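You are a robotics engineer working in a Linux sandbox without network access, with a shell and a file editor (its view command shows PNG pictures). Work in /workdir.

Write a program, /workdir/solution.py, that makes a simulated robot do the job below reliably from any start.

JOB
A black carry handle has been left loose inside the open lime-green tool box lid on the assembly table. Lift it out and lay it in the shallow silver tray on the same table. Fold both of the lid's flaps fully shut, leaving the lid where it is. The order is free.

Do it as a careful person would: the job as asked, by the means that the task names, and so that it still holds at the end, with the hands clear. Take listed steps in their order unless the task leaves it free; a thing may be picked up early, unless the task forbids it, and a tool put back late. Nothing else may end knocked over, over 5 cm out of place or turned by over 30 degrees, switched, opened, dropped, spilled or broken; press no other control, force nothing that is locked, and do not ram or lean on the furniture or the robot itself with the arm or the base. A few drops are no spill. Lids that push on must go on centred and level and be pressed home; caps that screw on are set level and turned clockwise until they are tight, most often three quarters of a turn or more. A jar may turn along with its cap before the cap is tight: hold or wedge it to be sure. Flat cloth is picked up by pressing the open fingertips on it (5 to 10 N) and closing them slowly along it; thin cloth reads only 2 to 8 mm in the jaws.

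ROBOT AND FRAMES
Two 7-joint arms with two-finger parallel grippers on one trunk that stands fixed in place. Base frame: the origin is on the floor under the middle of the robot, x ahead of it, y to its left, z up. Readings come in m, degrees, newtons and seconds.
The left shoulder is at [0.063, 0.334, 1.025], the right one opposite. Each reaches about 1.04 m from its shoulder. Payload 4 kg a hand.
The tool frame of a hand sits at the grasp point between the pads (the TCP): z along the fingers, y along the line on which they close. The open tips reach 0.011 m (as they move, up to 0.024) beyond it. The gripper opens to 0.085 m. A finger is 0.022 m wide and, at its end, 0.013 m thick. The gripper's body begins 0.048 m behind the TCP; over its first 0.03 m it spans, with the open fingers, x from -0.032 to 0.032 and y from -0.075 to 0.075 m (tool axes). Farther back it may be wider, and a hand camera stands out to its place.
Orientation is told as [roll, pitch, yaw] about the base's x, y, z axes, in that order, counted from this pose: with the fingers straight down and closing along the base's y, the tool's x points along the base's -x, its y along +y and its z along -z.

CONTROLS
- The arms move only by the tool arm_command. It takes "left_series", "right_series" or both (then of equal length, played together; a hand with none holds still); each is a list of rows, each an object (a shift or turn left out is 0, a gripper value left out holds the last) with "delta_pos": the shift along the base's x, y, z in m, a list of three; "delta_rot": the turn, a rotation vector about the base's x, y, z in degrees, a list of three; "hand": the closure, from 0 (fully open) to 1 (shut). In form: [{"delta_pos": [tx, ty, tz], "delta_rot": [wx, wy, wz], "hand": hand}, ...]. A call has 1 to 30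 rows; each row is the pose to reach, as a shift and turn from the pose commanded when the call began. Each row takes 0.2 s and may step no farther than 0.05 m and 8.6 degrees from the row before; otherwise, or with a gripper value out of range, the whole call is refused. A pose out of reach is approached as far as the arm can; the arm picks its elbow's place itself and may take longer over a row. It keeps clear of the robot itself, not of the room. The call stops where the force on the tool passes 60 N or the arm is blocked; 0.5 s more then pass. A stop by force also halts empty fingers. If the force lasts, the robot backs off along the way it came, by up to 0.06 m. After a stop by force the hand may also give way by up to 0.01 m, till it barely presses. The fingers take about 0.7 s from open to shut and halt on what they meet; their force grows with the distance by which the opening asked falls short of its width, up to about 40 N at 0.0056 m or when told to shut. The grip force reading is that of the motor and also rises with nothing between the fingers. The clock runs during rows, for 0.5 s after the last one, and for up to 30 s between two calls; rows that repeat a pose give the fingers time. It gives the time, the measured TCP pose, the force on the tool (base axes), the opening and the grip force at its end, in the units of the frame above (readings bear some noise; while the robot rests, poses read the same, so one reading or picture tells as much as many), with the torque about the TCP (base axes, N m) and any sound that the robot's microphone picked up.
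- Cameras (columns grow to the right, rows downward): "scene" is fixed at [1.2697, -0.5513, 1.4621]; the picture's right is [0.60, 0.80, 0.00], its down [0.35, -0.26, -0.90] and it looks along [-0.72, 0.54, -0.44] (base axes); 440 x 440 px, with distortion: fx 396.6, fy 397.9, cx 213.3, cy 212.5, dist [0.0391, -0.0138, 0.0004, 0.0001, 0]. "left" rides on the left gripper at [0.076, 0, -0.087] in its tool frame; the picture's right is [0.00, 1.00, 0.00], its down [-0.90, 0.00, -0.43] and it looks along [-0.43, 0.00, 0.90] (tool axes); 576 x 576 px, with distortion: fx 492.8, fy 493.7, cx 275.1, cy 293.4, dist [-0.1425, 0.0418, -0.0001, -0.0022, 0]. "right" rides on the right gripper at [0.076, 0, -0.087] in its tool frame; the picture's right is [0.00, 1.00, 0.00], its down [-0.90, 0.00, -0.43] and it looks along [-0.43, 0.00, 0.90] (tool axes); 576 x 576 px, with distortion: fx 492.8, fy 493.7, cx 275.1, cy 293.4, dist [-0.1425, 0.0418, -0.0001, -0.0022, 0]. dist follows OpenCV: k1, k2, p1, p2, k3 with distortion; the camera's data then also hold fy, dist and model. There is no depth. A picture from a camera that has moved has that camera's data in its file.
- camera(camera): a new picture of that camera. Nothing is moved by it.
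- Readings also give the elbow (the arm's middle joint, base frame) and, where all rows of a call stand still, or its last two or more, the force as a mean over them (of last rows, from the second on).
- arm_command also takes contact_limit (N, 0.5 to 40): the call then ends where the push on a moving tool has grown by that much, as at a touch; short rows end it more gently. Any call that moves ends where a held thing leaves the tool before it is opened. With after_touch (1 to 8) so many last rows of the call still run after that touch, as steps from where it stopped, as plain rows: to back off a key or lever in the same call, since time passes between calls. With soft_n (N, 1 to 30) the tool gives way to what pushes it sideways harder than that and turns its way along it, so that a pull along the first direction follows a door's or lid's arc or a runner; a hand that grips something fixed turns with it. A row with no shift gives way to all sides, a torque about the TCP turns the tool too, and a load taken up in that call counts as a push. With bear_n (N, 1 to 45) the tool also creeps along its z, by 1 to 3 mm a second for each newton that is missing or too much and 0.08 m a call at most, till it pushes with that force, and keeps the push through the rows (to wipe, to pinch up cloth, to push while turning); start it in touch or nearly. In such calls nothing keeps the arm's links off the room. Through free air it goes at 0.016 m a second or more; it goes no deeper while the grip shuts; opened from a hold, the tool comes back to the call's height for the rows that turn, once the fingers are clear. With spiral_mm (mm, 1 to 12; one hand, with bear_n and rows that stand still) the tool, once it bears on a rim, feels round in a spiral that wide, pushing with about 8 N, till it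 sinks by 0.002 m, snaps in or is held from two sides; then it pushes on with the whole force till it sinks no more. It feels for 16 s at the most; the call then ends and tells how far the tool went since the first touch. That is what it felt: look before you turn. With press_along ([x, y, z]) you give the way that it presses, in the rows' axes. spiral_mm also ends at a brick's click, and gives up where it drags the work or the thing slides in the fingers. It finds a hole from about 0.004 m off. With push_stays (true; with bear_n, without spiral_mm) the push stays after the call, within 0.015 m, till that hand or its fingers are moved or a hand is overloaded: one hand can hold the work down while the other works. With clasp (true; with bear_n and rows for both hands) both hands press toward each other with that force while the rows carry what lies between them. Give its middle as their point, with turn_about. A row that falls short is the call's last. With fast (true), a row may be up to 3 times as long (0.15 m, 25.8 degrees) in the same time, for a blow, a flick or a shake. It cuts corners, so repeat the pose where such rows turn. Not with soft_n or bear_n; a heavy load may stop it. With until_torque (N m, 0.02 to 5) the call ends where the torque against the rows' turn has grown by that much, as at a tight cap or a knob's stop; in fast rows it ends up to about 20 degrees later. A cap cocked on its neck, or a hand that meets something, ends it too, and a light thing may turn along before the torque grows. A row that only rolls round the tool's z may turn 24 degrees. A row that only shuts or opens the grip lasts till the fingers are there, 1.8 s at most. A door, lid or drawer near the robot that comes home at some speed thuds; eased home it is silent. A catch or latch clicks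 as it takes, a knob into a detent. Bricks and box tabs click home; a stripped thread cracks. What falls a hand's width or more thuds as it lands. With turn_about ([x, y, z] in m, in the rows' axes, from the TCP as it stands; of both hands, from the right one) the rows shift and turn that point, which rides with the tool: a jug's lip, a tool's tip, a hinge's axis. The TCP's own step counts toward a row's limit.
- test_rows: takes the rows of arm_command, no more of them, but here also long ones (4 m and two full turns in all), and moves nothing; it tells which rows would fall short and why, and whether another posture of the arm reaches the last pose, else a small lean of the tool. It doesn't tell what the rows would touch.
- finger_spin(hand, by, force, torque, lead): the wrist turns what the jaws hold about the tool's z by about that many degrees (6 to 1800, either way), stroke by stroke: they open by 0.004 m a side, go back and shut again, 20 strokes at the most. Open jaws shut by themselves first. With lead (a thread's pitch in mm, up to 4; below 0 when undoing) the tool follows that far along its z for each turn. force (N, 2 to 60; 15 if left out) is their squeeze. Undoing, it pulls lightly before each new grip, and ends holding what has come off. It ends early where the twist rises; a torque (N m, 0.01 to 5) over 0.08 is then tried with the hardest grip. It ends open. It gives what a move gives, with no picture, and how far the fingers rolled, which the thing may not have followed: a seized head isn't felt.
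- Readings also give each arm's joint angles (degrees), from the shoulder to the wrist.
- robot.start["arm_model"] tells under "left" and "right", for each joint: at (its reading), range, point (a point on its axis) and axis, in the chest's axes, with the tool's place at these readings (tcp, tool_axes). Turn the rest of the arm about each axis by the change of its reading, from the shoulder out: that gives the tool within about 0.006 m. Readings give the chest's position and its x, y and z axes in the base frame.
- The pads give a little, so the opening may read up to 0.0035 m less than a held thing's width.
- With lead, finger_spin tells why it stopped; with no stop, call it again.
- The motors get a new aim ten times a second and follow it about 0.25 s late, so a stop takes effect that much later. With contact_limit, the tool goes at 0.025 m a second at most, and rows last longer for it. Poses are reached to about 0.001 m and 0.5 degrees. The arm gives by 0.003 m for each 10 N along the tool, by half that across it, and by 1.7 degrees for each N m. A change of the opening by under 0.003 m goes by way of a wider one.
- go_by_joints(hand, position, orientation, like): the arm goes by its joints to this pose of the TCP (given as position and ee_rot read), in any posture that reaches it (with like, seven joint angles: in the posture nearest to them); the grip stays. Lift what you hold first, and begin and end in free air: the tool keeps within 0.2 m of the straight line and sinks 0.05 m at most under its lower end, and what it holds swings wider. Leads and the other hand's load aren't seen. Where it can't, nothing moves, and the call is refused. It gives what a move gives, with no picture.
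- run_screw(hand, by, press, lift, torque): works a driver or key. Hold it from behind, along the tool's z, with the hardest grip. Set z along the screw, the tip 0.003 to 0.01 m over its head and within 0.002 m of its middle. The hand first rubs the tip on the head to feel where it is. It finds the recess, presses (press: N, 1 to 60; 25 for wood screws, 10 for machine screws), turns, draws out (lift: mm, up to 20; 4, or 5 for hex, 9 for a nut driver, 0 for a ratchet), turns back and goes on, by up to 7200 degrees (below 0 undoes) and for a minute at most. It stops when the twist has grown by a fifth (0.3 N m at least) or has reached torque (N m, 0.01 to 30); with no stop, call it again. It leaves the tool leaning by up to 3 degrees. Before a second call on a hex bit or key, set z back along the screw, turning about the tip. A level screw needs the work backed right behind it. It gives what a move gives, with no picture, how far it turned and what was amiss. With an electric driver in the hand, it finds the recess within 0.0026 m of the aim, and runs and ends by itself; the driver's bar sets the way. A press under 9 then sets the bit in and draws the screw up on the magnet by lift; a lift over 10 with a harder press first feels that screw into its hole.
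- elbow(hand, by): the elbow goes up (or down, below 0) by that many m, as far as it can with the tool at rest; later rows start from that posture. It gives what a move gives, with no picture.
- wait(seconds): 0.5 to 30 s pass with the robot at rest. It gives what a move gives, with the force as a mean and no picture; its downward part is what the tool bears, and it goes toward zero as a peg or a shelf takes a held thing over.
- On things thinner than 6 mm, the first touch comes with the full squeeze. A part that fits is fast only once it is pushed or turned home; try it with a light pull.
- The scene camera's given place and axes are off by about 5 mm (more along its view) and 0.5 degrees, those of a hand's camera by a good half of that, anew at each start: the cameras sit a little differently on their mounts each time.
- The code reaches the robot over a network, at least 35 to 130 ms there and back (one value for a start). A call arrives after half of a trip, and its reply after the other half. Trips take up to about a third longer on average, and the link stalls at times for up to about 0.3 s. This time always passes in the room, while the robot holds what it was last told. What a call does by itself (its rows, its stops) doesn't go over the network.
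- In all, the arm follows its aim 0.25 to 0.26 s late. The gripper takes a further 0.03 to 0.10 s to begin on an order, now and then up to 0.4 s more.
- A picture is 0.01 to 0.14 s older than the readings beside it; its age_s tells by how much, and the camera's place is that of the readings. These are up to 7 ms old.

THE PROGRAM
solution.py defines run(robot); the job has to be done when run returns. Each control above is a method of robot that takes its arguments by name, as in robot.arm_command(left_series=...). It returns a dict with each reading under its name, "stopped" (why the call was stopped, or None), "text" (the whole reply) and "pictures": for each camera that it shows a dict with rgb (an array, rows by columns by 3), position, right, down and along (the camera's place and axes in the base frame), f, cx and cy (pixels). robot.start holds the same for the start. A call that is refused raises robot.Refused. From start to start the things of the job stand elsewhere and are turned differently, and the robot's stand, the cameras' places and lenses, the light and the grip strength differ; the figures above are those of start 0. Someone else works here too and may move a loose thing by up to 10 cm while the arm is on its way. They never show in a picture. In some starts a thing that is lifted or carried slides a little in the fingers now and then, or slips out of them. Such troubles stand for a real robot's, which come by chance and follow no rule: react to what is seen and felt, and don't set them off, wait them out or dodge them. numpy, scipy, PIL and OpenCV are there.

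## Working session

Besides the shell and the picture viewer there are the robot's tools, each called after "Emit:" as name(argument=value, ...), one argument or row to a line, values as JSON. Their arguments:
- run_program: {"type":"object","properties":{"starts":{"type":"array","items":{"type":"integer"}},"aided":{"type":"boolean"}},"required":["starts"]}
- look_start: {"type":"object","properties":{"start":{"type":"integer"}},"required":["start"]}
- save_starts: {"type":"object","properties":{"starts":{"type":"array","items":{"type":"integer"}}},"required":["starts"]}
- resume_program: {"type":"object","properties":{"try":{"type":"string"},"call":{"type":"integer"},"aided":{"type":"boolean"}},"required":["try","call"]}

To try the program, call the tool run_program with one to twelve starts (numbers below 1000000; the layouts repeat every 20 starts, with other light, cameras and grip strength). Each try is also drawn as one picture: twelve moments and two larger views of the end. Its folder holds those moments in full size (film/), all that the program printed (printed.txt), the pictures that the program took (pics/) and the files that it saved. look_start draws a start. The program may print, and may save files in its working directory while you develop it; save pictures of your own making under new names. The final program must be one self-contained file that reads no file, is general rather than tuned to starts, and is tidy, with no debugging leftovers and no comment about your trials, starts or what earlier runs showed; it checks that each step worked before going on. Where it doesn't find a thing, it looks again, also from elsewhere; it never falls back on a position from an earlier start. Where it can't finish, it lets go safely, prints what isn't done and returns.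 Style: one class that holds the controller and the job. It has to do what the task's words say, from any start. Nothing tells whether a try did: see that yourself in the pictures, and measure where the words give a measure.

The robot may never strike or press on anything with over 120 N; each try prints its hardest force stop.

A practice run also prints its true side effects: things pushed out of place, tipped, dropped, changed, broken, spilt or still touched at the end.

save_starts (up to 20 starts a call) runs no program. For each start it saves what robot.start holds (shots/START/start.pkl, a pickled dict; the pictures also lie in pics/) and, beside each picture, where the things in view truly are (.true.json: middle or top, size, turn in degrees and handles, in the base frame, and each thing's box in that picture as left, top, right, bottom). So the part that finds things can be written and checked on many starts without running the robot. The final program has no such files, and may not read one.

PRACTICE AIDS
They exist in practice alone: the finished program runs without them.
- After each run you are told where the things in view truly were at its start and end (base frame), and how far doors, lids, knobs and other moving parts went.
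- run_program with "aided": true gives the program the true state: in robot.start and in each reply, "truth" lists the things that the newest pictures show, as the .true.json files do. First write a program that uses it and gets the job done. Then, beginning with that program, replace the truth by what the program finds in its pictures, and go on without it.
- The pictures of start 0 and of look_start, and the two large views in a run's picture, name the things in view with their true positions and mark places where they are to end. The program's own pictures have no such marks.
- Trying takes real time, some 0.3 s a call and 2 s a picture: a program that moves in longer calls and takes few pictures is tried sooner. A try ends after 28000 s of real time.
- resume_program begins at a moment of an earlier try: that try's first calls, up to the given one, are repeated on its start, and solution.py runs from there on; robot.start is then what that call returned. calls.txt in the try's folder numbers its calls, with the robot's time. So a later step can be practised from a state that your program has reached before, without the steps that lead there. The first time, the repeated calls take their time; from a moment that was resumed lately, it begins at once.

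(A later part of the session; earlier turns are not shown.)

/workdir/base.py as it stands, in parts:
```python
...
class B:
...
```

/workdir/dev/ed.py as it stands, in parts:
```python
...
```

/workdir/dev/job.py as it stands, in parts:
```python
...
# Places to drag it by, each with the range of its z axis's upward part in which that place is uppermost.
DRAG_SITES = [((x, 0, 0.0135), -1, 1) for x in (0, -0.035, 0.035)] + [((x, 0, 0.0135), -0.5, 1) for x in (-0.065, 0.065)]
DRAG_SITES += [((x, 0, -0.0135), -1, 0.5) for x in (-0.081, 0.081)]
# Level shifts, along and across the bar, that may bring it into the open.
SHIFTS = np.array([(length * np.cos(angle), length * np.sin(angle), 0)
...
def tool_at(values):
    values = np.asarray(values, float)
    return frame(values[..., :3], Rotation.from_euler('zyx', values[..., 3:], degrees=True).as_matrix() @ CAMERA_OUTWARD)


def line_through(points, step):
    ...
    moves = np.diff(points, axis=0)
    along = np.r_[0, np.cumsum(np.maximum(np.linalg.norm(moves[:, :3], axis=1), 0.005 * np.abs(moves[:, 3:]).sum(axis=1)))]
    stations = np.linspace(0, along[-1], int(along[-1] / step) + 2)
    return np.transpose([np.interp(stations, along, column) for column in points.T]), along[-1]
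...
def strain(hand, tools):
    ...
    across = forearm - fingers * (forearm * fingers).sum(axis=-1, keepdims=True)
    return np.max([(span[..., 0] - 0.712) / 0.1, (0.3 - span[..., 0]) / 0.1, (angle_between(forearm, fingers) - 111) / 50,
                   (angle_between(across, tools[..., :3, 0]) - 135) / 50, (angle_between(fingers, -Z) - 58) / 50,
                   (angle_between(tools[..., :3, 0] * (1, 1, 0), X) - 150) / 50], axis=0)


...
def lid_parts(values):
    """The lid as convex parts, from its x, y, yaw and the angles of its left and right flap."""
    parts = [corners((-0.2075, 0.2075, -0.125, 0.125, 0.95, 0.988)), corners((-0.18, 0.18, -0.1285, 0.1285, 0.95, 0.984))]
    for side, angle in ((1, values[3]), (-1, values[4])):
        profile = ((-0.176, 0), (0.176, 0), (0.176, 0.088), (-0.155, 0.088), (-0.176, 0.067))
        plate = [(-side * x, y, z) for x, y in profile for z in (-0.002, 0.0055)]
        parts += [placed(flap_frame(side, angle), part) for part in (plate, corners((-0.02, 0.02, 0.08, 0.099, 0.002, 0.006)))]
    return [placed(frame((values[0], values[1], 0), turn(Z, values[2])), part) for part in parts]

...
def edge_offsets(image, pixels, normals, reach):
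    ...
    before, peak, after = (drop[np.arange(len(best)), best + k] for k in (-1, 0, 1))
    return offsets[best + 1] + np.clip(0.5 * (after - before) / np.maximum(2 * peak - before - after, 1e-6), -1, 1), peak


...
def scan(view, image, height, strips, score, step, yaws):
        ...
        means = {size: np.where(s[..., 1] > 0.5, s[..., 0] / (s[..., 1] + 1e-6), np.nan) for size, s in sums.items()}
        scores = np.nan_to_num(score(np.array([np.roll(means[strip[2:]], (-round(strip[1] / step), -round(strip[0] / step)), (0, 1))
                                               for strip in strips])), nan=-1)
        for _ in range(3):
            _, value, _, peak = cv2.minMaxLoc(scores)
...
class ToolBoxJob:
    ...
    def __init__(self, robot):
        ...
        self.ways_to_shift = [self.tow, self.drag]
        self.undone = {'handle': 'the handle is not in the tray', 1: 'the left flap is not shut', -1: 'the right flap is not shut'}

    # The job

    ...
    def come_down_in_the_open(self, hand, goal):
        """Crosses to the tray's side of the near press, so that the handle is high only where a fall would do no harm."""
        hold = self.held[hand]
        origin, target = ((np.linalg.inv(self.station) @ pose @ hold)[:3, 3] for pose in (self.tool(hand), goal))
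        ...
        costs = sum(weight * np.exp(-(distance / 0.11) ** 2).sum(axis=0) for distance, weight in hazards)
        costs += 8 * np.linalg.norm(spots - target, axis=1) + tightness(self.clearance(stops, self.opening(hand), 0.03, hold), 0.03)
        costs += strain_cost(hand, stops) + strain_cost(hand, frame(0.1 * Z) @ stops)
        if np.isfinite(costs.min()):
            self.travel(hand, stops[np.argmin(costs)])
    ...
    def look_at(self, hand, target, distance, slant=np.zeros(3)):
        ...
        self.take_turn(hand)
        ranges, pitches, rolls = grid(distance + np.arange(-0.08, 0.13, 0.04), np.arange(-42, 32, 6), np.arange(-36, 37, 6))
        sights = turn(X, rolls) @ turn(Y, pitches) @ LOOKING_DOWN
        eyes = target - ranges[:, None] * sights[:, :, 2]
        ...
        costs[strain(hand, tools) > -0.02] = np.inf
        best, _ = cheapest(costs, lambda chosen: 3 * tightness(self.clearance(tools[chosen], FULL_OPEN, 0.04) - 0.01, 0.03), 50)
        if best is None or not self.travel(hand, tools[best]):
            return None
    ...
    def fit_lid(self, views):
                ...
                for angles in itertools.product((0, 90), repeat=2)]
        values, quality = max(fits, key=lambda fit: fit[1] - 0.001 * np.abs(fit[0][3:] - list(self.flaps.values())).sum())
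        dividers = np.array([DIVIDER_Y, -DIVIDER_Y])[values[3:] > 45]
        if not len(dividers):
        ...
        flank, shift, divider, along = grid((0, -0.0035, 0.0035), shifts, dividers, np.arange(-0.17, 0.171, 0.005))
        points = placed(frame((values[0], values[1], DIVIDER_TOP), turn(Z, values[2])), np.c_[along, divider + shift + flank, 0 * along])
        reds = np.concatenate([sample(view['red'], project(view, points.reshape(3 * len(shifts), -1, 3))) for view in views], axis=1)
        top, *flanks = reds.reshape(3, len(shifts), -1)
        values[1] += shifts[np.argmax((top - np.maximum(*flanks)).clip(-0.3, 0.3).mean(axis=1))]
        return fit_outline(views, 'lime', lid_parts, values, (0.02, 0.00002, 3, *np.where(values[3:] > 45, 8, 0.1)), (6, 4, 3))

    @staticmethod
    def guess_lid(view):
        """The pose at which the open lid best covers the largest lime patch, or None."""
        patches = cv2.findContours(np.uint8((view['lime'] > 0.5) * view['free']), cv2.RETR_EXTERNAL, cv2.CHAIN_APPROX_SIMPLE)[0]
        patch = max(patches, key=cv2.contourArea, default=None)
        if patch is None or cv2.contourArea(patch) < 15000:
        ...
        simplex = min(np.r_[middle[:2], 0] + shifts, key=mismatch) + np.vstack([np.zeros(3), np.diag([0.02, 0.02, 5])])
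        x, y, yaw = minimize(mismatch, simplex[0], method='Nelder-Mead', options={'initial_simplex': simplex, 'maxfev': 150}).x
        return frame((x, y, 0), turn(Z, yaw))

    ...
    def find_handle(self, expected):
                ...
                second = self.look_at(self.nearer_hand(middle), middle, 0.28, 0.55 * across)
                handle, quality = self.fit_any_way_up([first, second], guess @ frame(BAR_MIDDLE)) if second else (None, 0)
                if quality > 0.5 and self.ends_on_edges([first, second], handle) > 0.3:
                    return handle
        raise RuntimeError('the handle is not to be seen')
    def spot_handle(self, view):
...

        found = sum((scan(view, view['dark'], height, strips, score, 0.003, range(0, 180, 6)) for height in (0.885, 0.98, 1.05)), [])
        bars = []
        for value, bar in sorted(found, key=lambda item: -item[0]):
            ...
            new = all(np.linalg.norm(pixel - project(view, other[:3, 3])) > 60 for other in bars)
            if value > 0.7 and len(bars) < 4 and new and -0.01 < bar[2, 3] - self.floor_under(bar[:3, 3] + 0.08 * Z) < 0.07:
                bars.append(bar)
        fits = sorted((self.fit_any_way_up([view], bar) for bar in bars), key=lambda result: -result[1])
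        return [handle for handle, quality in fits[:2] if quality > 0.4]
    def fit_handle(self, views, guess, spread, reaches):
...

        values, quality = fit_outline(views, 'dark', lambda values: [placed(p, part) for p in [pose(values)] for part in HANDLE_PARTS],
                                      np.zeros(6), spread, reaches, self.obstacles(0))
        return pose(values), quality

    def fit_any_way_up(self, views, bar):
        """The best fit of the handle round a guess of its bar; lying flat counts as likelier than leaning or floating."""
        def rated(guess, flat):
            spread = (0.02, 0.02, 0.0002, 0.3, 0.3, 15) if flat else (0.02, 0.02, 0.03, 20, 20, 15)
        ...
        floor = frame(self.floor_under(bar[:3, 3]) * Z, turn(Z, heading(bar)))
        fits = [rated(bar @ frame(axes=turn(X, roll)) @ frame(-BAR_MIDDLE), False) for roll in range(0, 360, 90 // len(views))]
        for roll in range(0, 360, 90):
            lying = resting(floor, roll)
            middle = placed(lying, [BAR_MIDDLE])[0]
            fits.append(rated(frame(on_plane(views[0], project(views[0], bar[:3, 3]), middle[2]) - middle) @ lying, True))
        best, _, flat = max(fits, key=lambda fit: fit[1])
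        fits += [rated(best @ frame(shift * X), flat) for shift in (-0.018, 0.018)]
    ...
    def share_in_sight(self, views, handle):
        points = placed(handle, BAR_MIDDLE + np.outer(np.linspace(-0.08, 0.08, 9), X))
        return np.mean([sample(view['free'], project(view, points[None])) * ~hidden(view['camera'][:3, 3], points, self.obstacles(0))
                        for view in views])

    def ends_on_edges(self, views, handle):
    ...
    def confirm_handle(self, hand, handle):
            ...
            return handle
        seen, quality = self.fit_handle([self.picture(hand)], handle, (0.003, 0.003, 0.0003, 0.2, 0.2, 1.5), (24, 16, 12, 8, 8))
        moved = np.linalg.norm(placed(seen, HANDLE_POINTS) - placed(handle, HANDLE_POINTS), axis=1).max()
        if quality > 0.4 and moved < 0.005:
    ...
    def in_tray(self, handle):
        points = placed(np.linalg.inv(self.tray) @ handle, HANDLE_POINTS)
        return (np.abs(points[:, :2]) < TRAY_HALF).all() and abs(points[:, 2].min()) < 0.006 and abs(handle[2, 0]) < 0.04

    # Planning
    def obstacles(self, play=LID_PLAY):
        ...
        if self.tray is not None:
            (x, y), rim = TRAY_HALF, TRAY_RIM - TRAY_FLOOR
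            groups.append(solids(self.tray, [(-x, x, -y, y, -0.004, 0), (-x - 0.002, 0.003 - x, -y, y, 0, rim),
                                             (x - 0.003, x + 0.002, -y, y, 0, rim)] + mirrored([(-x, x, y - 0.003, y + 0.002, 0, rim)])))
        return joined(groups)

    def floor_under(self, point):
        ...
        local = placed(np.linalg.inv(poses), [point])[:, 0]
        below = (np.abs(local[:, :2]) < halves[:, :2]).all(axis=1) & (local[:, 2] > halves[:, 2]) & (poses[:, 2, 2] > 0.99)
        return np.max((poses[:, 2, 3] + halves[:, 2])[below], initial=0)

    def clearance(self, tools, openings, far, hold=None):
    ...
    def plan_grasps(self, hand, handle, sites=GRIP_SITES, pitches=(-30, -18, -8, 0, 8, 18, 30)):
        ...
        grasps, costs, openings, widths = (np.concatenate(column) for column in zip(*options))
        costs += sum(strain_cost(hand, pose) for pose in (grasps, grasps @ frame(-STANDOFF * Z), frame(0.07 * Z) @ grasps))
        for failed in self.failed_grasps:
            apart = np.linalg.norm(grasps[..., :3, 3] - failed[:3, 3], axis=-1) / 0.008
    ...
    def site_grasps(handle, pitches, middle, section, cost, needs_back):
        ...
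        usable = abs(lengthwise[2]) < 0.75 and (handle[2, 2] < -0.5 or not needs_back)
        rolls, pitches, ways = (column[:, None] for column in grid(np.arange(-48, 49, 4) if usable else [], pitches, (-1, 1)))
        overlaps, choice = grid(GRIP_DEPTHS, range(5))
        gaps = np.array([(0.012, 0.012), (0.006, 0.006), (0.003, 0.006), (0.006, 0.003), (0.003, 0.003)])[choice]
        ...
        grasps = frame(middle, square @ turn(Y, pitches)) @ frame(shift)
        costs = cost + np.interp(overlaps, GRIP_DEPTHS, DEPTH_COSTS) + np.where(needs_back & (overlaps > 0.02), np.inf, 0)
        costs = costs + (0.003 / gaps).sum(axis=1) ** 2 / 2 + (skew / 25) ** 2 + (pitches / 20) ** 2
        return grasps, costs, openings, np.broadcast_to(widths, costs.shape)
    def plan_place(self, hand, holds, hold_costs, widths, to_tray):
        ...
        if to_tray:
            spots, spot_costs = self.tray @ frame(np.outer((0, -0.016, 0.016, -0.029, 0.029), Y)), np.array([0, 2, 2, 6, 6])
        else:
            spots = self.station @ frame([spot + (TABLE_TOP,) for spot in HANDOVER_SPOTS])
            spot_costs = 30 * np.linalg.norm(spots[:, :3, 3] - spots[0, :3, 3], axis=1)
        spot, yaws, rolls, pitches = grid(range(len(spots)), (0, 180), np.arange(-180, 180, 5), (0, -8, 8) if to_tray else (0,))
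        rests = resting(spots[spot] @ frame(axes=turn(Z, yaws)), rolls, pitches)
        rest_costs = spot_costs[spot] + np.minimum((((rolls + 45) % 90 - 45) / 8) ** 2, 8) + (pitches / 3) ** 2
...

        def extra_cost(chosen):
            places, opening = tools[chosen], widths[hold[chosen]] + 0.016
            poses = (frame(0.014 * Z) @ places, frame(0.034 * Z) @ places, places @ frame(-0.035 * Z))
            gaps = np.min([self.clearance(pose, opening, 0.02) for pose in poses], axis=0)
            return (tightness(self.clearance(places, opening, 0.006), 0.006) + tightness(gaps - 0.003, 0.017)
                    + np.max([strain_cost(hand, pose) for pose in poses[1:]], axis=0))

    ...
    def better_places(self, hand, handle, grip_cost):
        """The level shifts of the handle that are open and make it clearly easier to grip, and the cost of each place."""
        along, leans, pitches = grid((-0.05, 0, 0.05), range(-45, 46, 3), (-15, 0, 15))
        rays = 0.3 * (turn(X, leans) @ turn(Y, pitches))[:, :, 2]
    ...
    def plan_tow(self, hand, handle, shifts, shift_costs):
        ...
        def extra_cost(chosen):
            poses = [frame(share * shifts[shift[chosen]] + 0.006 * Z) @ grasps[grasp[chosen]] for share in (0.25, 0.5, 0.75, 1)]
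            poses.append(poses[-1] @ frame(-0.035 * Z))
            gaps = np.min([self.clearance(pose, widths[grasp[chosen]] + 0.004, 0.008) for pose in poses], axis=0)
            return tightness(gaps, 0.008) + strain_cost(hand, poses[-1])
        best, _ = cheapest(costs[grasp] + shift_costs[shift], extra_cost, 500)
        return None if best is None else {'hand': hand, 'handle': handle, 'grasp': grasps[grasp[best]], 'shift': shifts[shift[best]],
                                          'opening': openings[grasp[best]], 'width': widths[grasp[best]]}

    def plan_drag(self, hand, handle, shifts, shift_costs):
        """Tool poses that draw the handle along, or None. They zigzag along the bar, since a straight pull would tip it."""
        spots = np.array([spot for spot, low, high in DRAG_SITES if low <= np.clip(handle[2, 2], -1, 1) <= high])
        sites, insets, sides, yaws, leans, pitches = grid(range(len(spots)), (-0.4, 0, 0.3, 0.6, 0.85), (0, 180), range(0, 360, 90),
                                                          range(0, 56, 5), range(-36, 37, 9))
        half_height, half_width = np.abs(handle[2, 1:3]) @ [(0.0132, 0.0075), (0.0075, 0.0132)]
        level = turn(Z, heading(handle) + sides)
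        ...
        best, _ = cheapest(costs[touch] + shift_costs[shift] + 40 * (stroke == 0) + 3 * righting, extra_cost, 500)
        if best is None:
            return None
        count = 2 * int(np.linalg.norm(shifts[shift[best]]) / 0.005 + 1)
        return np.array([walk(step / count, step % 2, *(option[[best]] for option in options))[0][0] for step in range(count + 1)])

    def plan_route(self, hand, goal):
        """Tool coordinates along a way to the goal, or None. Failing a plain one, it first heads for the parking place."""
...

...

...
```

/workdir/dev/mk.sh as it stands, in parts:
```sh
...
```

```bash
cd /workdir/dev; cat > e64.py <<'E'
from ed import *
def S(a,b): sub(a,b)
S("""DRAG_SITES = [((x, 0, 0.0135), -1, 1) for x in (0, -0.035, 0.035)] + [((x, 0, 0.0135), -0.5, 1) for x in (-0.065, 0.065)]
""","""DRAG_SITES = [((x, 0, 0.0135), -1, 1) for x in (0, -0.035, 0.035)]
DRAG_SITES += [((x, 0, 0.0135), -0.5, 1) for x in (-0.065, 0.065)]
""")
S("""    return frame(values[..., :3], Rotation.from_euler('zyx', values[..., 3:], degrees=True).as_matrix() @ CAMERA_OUTWARD)
""","""    turned = Rotation.from_euler('zyx', values[..., 3:], degrees=True).as_matrix()
    return frame(values[..., :3], turned @ CAMERA_OUTWARD)
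""")
S("""    along = np.r_[0, np.cumsum(np.maximum(np.linalg.norm(moves[:, :3], axis=1), 0.005 * np.abs(moves[:, 3:]).sum(axis=1)))]
""","""    lengths = np.maximum(np.linalg.norm(moves[:, :3], axis=1), 0.005 * np.abs(moves[:, 3:]).sum(axis=1))
    along = np.r_[0, np.cumsum(lengths)]
""")
S("""    return np.max([(span[..., 0] - 0.712) / 0.1, (0.3 - span[..., 0]) / 0.1, (angle_between(forearm, fingers) - 111) / 50,
                   (angle_between(across, tools[..., :3, 0]) - 135) / 50, (angle_between(fingers, -Z) - 58) / 50,
""","""    return np.max([(span[..., 0] - 0.712) / 0.1, (0.3 - span[..., 0]) / 0.1,
                   (angle_between(forearm, fingers) - 111) / 50, (angle_between(fingers, -Z) - 58) / 50,
                   (angle_between(across, tools[..., :3, 0]) - 135) / 50,
""")
S("""    parts = [corners((-0.2075, 0.2075, -0.125, 0.125, 0.95, 0.988)), corners((-0.18, 0.18, -0.1285, 0.1285, 0.95, 0.984))]
""","""    parts = [corners((-0.2075, 0.2075, -0.125, 0.125, 0.95, 0.988)),
             corners((-0.18, 0.18, -0.1285, 0.1285, 0.95, 0.984))]
""")
S("""        parts += [placed(flap_frame(side, angle), part) for part in (plate, corners((-0.02, 0.02, 0.08, 0.099, 0.002, 0.006)))]
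""","""        tab = corners((-0.02, 0.02, 0.08, 0.099, 0.002, 0.006))
        parts += [placed(flap_frame(side, angle), part) for part in (plate, tab)]
""")
S("""    return offsets[best + 1] + np.clip(0.5 * (after - before) / np.maximum(2 * peak - before - after, 1e-6), -1, 1), peak
""","""    fraction = np.clip(0.5 * (after - before) / np.maximum(2 * peak - before - after, 1e-6), -1, 1)
    return offsets[best + 1] + fraction, peak
""")
S("""        scores = np.nan_to_num(score(np.array([np.roll(means[strip[2:]], (-round(strip[1] / step), -round(strip[0] / step)), (0, 1))
                                               for strip in strips])), nan=-1)
""","""        shifted = [np.roll(means[length, width], (-round(y / step), -round(x / step)), (0, 1))
                   for x, y, length, width in strips]
        scores = np.nan_to_num(score(np.array(shifted)), nan=-1)
""")
S("""        self.undone = {'handle': 'the handle is not in the tray', 1: 'the left flap is not shut', -1: 'the right flap is not shut'}
""","""        self.undone = {'handle': 'the handle is not in the tray',
                       1: 'the left flap is not shut', -1: 'the right flap is not shut'}
""")
S('''        """Crosses to the tray's side of the near press, so that the handle is high only where a fall would do no harm."""
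''','''        """Crosses to the tray's side of the near press, keeping the handle high only over the open table."""
''')
S("""        costs += 8 * np.linalg.norm(spots - target, axis=1) + tightness(self.clearance(stops, self.opening(hand), 0.03, hold), 0.03)
""","""        costs += 8 * np.linalg.norm(spots - target, axis=1)
        costs += tightness(self.clearance(stops, self.opening(hand), 0.03, hold), 0.03)
""")
S("""        ranges, pitches, rolls = grid(distance + np.arange(-0.08, 0.13, 0.04), np.arange(-42, 32, 6), np.arange(-36, 37, 6))
""","""        ranges, pitches, rolls = grid(distance + np.arange(-0.08, 0.13, 0.04), range(-42, 32, 6), range(-36, 37, 6))
""")
S("""        best, _ = cheapest(costs, lambda chosen: 3 * tightness(self.clearance(tools[chosen], FULL_OPEN, 0.04) - 0.01, 0.03), 50)
""","""
        def extra_cost(chosen):
            return 3 * tightness(self.clearance(tools[chosen], FULL_OPEN, 0.04) - 0.01, 0.03)

        best, _ = cheapest(costs, extra_cost, 50)
""")
S("""        values, quality = max(fits, key=lambda fit: fit[1] - 0.001 * np.abs(fit[0][3:] - list(self.flaps.values())).sum())
""","""        expected = list(self.flaps.values())
        values, quality = max(fits, key=lambda fit: fit[1] - 0.001 * np.abs(fit[0][3:] - expected).sum())
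""")
S("""        points = placed(frame((values[0], values[1], DIVIDER_TOP), turn(Z, values[2])), np.c_[along, divider + shift + flank, 0 * along])
        reds = np.concatenate([sample(view['red'], project(view, points.reshape(3 * len(shifts), -1, 3))) for view in views], axis=1)
""","""        level = frame((values[0], values[1], DIVIDER_TOP), turn(Z, values[2]))
        points = placed(level, np.c_[along, divider + shift + flank, 0 * along]).reshape(3 * len(shifts), -1, 3)
        reds = np.concatenate([sample(view['red'], project(view, points)) for view in views], axis=1)
""")
S("""        return fit_outline(views, 'lime', lid_parts, values, (0.02, 0.00002, 3, *np.where(values[3:] > 45, 8, 0.1)), (6, 4, 3))
""","""        spread = (0.02, 0.00002, 3, *np.where(values[3:] > 45, 8, 0.1))
        return fit_outline(views, 'lime', lid_parts, values, spread, (6, 4, 3))
""")
S("""        patches = cv2.findContours(np.uint8((view['lime'] > 0.5) * view['free']), cv2.RETR_EXTERNAL, cv2.CHAIN_APPROX_SIMPLE)[0]
""","""        mask = np.uint8((view['lime'] > 0.5) * view['free'])
        patches = cv2.findContours(mask, cv2.RETR_EXTERNAL, cv2.CHAIN_APPROX_SIMPLE)[0]
""")
S("""        x, y, yaw = minimize(mismatch, simplex[0], method='Nelder-Mead', options={'initial_simplex': simplex, 'maxfev': 150}).x
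""","""        options = {'initial_simplex': simplex, 'maxfev': 150}
        x, y, yaw = minimize(mismatch, simplex[0], method='Nelder-Mead', options=options).x
""")
S("""                handle, quality = self.fit_any_way_up([first, second], guess @ frame(BAR_MIDDLE)) if second else (None, 0)
                if quality > 0.5 and self.ends_on_edges([first, second], handle) > 0.3:
""","""                if second is None:
                    continue
                handle, quality = self.fit_any_way_up([first, second], guess @ frame(BAR_MIDDLE))
                if quality > 0.5 and self.ends_on_edges([first, second], handle) > 0.3:
""")
S("""        found = sum((scan(view, view['dark'], height, strips, score, 0.003, range(0, 180, 6)) for height in (0.885, 0.98, 1.05)), [])
""","""        found = [item for height in (0.885, 0.98, 1.05)
                 for item in scan(view, view['dark'], height, strips, score, 0.003, range(0, 180, 6))]
""")
S("""            if value > 0.7 and len(bars) < 4 and new and -0.01 < bar[2, 3] - self.floor_under(bar[:3, 3] + 0.08 * Z) < 0.07:
                bars.append(bar)
""","""            if value > 0.7 and len(bars) < 4 and new:
                if -0.01 < bar[2, 3] - self.floor_under(bar[:3, 3] + 0.08 * Z) < 0.07:
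                    bars.append(bar)
""")
S("""        values, quality = fit_outline(views, 'dark', lambda values: [placed(p, part) for p in [pose(values)] for part in HANDLE_PARTS],
                                      np.zeros(6), spread, reaches, self.obstacles(0))
""","""        def shape(values):
            moved = pose(values)
            return [placed(moved, part) for part in HANDLE_PARTS]

        values, quality = fit_outline(views, 'dark', shape, np.zeros(6), spread, reaches, self.obstacles(0))
""")
S('''        """The best fit of the handle round a guess of its bar; lying flat counts as likelier than leaning or floating."""
''','''        """The best fit of the handle round a guess of its bar; lying flat counts as likelier than leaning."""
''')
S("""        fits = [rated(bar @ frame(axes=turn(X, roll)) @ frame(-BAR_MIDDLE), False) for roll in range(0, 360, 90 // len(views))]
""","""        fits = [rated(bar @ frame(axes=turn(X, roll)) @ frame(-BAR_MIDDLE), False)
                for roll in range(0, 360, 90 // len(views))]
""")
S("""            fits.append(rated(frame(on_plane(views[0], project(views[0], bar[:3, 3]), middle[2]) - middle) @ lying, True))
""","""            seen = on_plane(views[0], project(views[0], bar[:3, 3]), middle[2])
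            fits.append(rated(frame(seen - middle) @ lying, True))
""")
S("""        return np.mean([sample(view['free'], project(view, points[None])) * ~hidden(view['camera'][:3, 3], points, self.obstacles(0))
                        for view in views])
""","""        return np.mean([sample(view['free'], project(view, points[None]))
                        * ~hidden(view['camera'][:3, 3], points, self.obstacles(0)) for view in views])
""")
S("""        seen, quality = self.fit_handle([self.picture(hand)], handle, (0.003, 0.003, 0.0003, 0.2, 0.2, 1.5), (24, 16, 12, 8, 8))
""","""        spread = (0.003, 0.003, 0.0003, 0.2, 0.2, 1.5)
        seen, quality = self.fit_handle([self.picture(hand)], handle, spread, (24, 16, 12, 8, 8))
""")
S("""        return (np.abs(points[:, :2]) < TRAY_HALF).all() and abs(points[:, 2].min()) < 0.006 and abs(handle[2, 0]) < 0.04
""","""        within, level = (np.abs(points[:, :2]) < TRAY_HALF).all(), abs(handle[2, 0]) < 0.04
        return within and level and abs(points[:, 2].min()) < 0.006
""")
S("""            (x, y), rim = TRAY_HALF, TRAY_RIM - TRAY_FLOOR
            groups.append(solids(self.tray, [(-x, x, -y, y, -0.004, 0), (-x - 0.002, 0.003 - x, -y, y, 0, rim),
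                                             (x - 0.003, x + 0.002, -y, y, 0, rim)] + mirrored([(-x, x, y - 0.003, y + 0.002, 0, rim)])))
""","""            (x, y), rim = TRAY_HALF, TRAY_RIM - TRAY_FLOOR
            walls = [(-x - 0.002, 0.003 - x, -y, y, 0, rim), (x - 0.003, x + 0.002, -y, y, 0, rim)]
            walls += mirrored([(-x, x, y - 0.003, y + 0.002, 0, rim)])
            groups.append(solids(self.tray, [(-x, x, -y, y, -0.004, 0)] + walls))
""")
S("""        below = (np.abs(local[:, :2]) < halves[:, :2]).all(axis=1) & (local[:, 2] > halves[:, 2]) & (poses[:, 2, 2] > 0.99)
        return np.max((poses[:, 2, 3] + halves[:, 2])[below], initial=0)
""","""        below = (np.abs(local[:, :2]) < halves[:, :2]).all(axis=1) & (local[:, 2] > halves[:, 2])
        return np.max((poses[:, 2, 3] + halves[:, 2])[below & (poses[:, 2, 2] > 0.99)], initial=0)
""")
S("""        costs += sum(strain_cost(hand, pose) for pose in (grasps, grasps @ frame(-STANDOFF * Z), frame(0.07 * Z) @ grasps))
""","""        for pose in (grasps, grasps @ frame(-STANDOFF * Z), frame(0.07 * Z) @ grasps):
            costs += strain_cost(hand, pose)
""")
S("""        rolls, pitches, ways = (column[:, None] for column in grid(np.arange(-48, 49, 4) if usable else [], pitches, (-1, 1)))
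""","""        approaches = grid(range(-48, 49, 4) if usable else [], pitches, (-1, 1))
        rolls, pitches, ways = (column[:, None] for column in approaches)
""")
S("""        costs = cost + np.interp(overlaps, GRIP_DEPTHS, DEPTH_COSTS) + np.where(needs_back & (overlaps > 0.02), np.inf, 0)
""","""        costs = np.where(needs_back & (overlaps > 0.02), np.inf, cost + np.interp(overlaps, GRIP_DEPTHS, DEPTH_COSTS))
""")
S("""            spots, spot_costs = self.tray @ frame(np.outer((0, -0.016, 0.016, -0.029, 0.029), Y)), np.array([0, 2, 2, 6, 6])
""","""            spots = self.tray @ frame(np.outer((0, -0.016, 0.016, -0.029, 0.029), Y))
            spot_costs = np.array([0, 2, 2, 6, 6])
""")
S("""        spot, yaws, rolls, pitches = grid(range(len(spots)), (0, 180), np.arange(-180, 180, 5), (0, -8, 8) if to_tray else (0,))
""","""        tilts = (0, -8, 8) if to_tray else (0,)
        spot, yaws, rolls, pitches = grid(range(len(spots)), (0, 180), range(-180, 180, 5), tilts)
""")
S('''        """The level shifts of the handle that are open and make it clearly easier to grip, and the cost of each place."""
''','''        """The open, level shifts of the handle that make it clearly easier to grip, and the cost of each place."""
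''')
S("""            poses = [frame(share * shifts[shift[chosen]] + 0.006 * Z) @ grasps[grasp[chosen]] for share in (0.25, 0.5, 0.75, 1)]
""","""            poses = [frame(share * shifts[shift[chosen]] + 0.006 * Z) @ grasps[grasp[chosen]]
                     for share in (0.25, 0.5, 0.75, 1)]
""")
S("""        return None if best is None else {'hand': hand, 'handle': handle, 'grasp': grasps[grasp[best]], 'shift': shifts[shift[best]],
                                          'opening': openings[grasp[best]], 'width': widths[grasp[best]]}
""","""        if best is None:
            return None
        return {'hand': hand, 'handle': handle, 'grasp': grasps[grasp[best]], 'shift': shifts[shift[best]],
                'opening': openings[grasp[best]], 'width': widths[grasp[best]]}
""")
S('''        """Tool poses that draw the handle along, or None. They zigzag along the bar, since a straight pull would tip it."""
''','''        """Tool poses that draw the handle along, or None. They zigzag along the bar; a straight pull would tip it."""
''')
S("""        sites, insets, sides, yaws, leans, pitches = grid(range(len(spots)), (-0.4, 0, 0.3, 0.6, 0.85), (0, 180), range(0, 360, 90),
                                                          range(0, 56, 5), range(-36, 37, 9))
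""","""        sites, insets, sides, yaws, leans, pitches = grid(range(len(spots)), (-0.4, 0, 0.3, 0.6, 0.85), (0, 180),
                                                          range(0, 360, 90), range(0, 56, 5), range(-36, 37, 9))
""")
S("""        return np.array([walk(step / count, step % 2, *(option[[best]] for option in options))[0][0] for step in range(count + 1)])
""","""        choice = [option[[best]] for option in options]
        return np.array([walk(step / count, step % 2, *choice)[0][0] for step in range(count + 1)])
""")
S('''        """Tool coordinates along a way to the goal, or None. Failing a plain one, it first heads for the parking place."""
''','''        """Tool coordinates along a way to the goal, or None. Failing a plain way, it goes by the parking place."""
''')
S("""            turnings = ((out[:index], self.plain_route(hand, tool_at(out[index]), goal)) for index in range(1, len(out) - 1))
""","""            turnings = ((out[:index], self.plain_route(hand, tool_at(out[index]), goal))
                        for index in range(1, len(out) - 1))
""")
S("""        for cruise in itertools.product(np.arange(0.92, 1.3, 0.04 if hold is None else 0.02), (0, 0.06, 0.12), (90, -22)):
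            routes += [up + down[::-1] for up, down in itertools.product(*(climbs(*end, *cruise) for end in zip(ends, end_gaps)))]
""","""        heights = np.arange(0.92, 1.3, 0.04 if hold is None else 0.02)
        for cruise in itertools.product(heights, (0, 0.06, 0.12), (90, -22)):
            ups, downs = (climbs(*end, *cruise) for end in zip(ends, end_gaps))
            routes += [up + down[::-1] for up, down in itertools.product(ups, downs)]
""")
S("""            self.call('go_by_joints', hand=hand, position=parking[:3, 3].tolist(), orientation=turned.tolist(), like=ELBOW_UP)
""","""            self.call('go_by_joints', hand=hand, position=parking[:3, 3].tolist(), orientation=turned.tolist(),
                      like=ELBOW_UP)
""")
S("""                rows.append({'delta_pos': (pose[:3, 3] - now[:3, 3]).tolist(),
                             'delta_rot': Rotation.from_matrix(pose[:3, :3] @ now[:3, :3].T).as_rotvec(degrees=True).tolist()})
""","""                turned = Rotation.from_matrix(pose[:3, :3] @ now[:3, :3].T).as_rotvec(degrees=True)
                rows.append({'delta_pos': (pose[:3, 3] - now[:3, 3]).tolist(), 'delta_rot': turned.tolist()})
""")
S("""        return self.follow(hand, tool_at(line_through([coordinates(self.tool(hand)), coordinates(goal)], step)[0][1:]), guard)
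""","""        line, _ = line_through([coordinates(self.tool(hand)), coordinates(goal)], step)
        return self.follow(hand, tool_at(line[1:]), guard)
""")
E
python3 e64.py; awk 'length>120 {print NR": "$0}' job.py; wc -l job.py; cat > t64.py <<'E'
from viz import *
import job, job_064, time
# same results from both versions on logged views
def twin(j):
    o=job_064.ToolBoxJob.__new__(job_064.ToolBoxJob); o.__dict__.update(j.__dict__); return o
def eq(a,b):
    if a is None or b is None: return a is b
    if isinstance(a,dict): return all(eq(a[k],b[k]) for k in a)
    if isinstance(a,(list,tuple)): return len(a)==len(b) and all(eq(x,y) for x,y in zip(a,b))
    if isinstance(a,str): return a==b
    return np.allclose(a,b,atol=1e-7)
v0,v1,v2=(V(64,n,150) for n in (0,1,2)); j=J(v2); o=twin(j)
print('guess',eq(j.guess_lid(v0),o.guess_lid(v0)),'lid',eq(j.fit_lid([v1,v2]),o.fit_lid([v1,v2])))
v=V(64,4,150); print('tray',eq(j.spot_tray(v),o.spot_tray(v)))
for run,s,n in ((64,150,5),(64,150,10),(64,150,31),(64,150,46),(62,144,28)):
    a,b=V(run,n,s),V(run,n+1,s); j=J(a)
    j.mounts={k:np.linalg.inv(a['d']['tool'])@a['camera'] for k in PARKING}; o=twin(j)
    g=j.spot_handle(a); r=j.fit_any_way_up([a,b],g[0]@frame(BAR_MIDDLE)); h=r[0]
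    out=[eq(g,o.spot_handle(a)),eq(r,o.fit_any_way_up([a,b],g[0]@frame(BAR_MIDDLE))),eq(j.plan_transfer(h),o.plan_transfer(h)),j.in_tray(h)==o.in_tray(h)]
    hand=j.nearer_hand(h[:3,3]); sc=j.better_places(hand,h,99); out+=[eq(sc,o.better_places(hand,h,99))]
    if len(sc[0]): out+=[eq(j.plan_drag(hand,h,*sc),o.plan_drag(hand,h,*sc)),eq(j.plan_tow(hand,h,*sc),o.plan_tow(hand,h,*sc))]
    out+=[eq(j.plan_route(hand,b['d']['tool']),o.plan_route(hand,b['d']['tool']))]
    print(out,j.in_tray(h),flush=True)
E
python3 t64.py
```

```text
1314 job.py
guess True lid True
tray True
[True, True, True, np.True_, True, True, True, True] False
[True, True, True, np.True_, True, True, True, True] False
[True, True, True, np.True_, True, True, True, True] False
[True, True, True, np.True_, True, True, True, True] True
[True, True, True, np.True_, True, True, True, True] False
```

```bash
cd /workdir/dev; ./mk.sh
```

```text
(no output)
```

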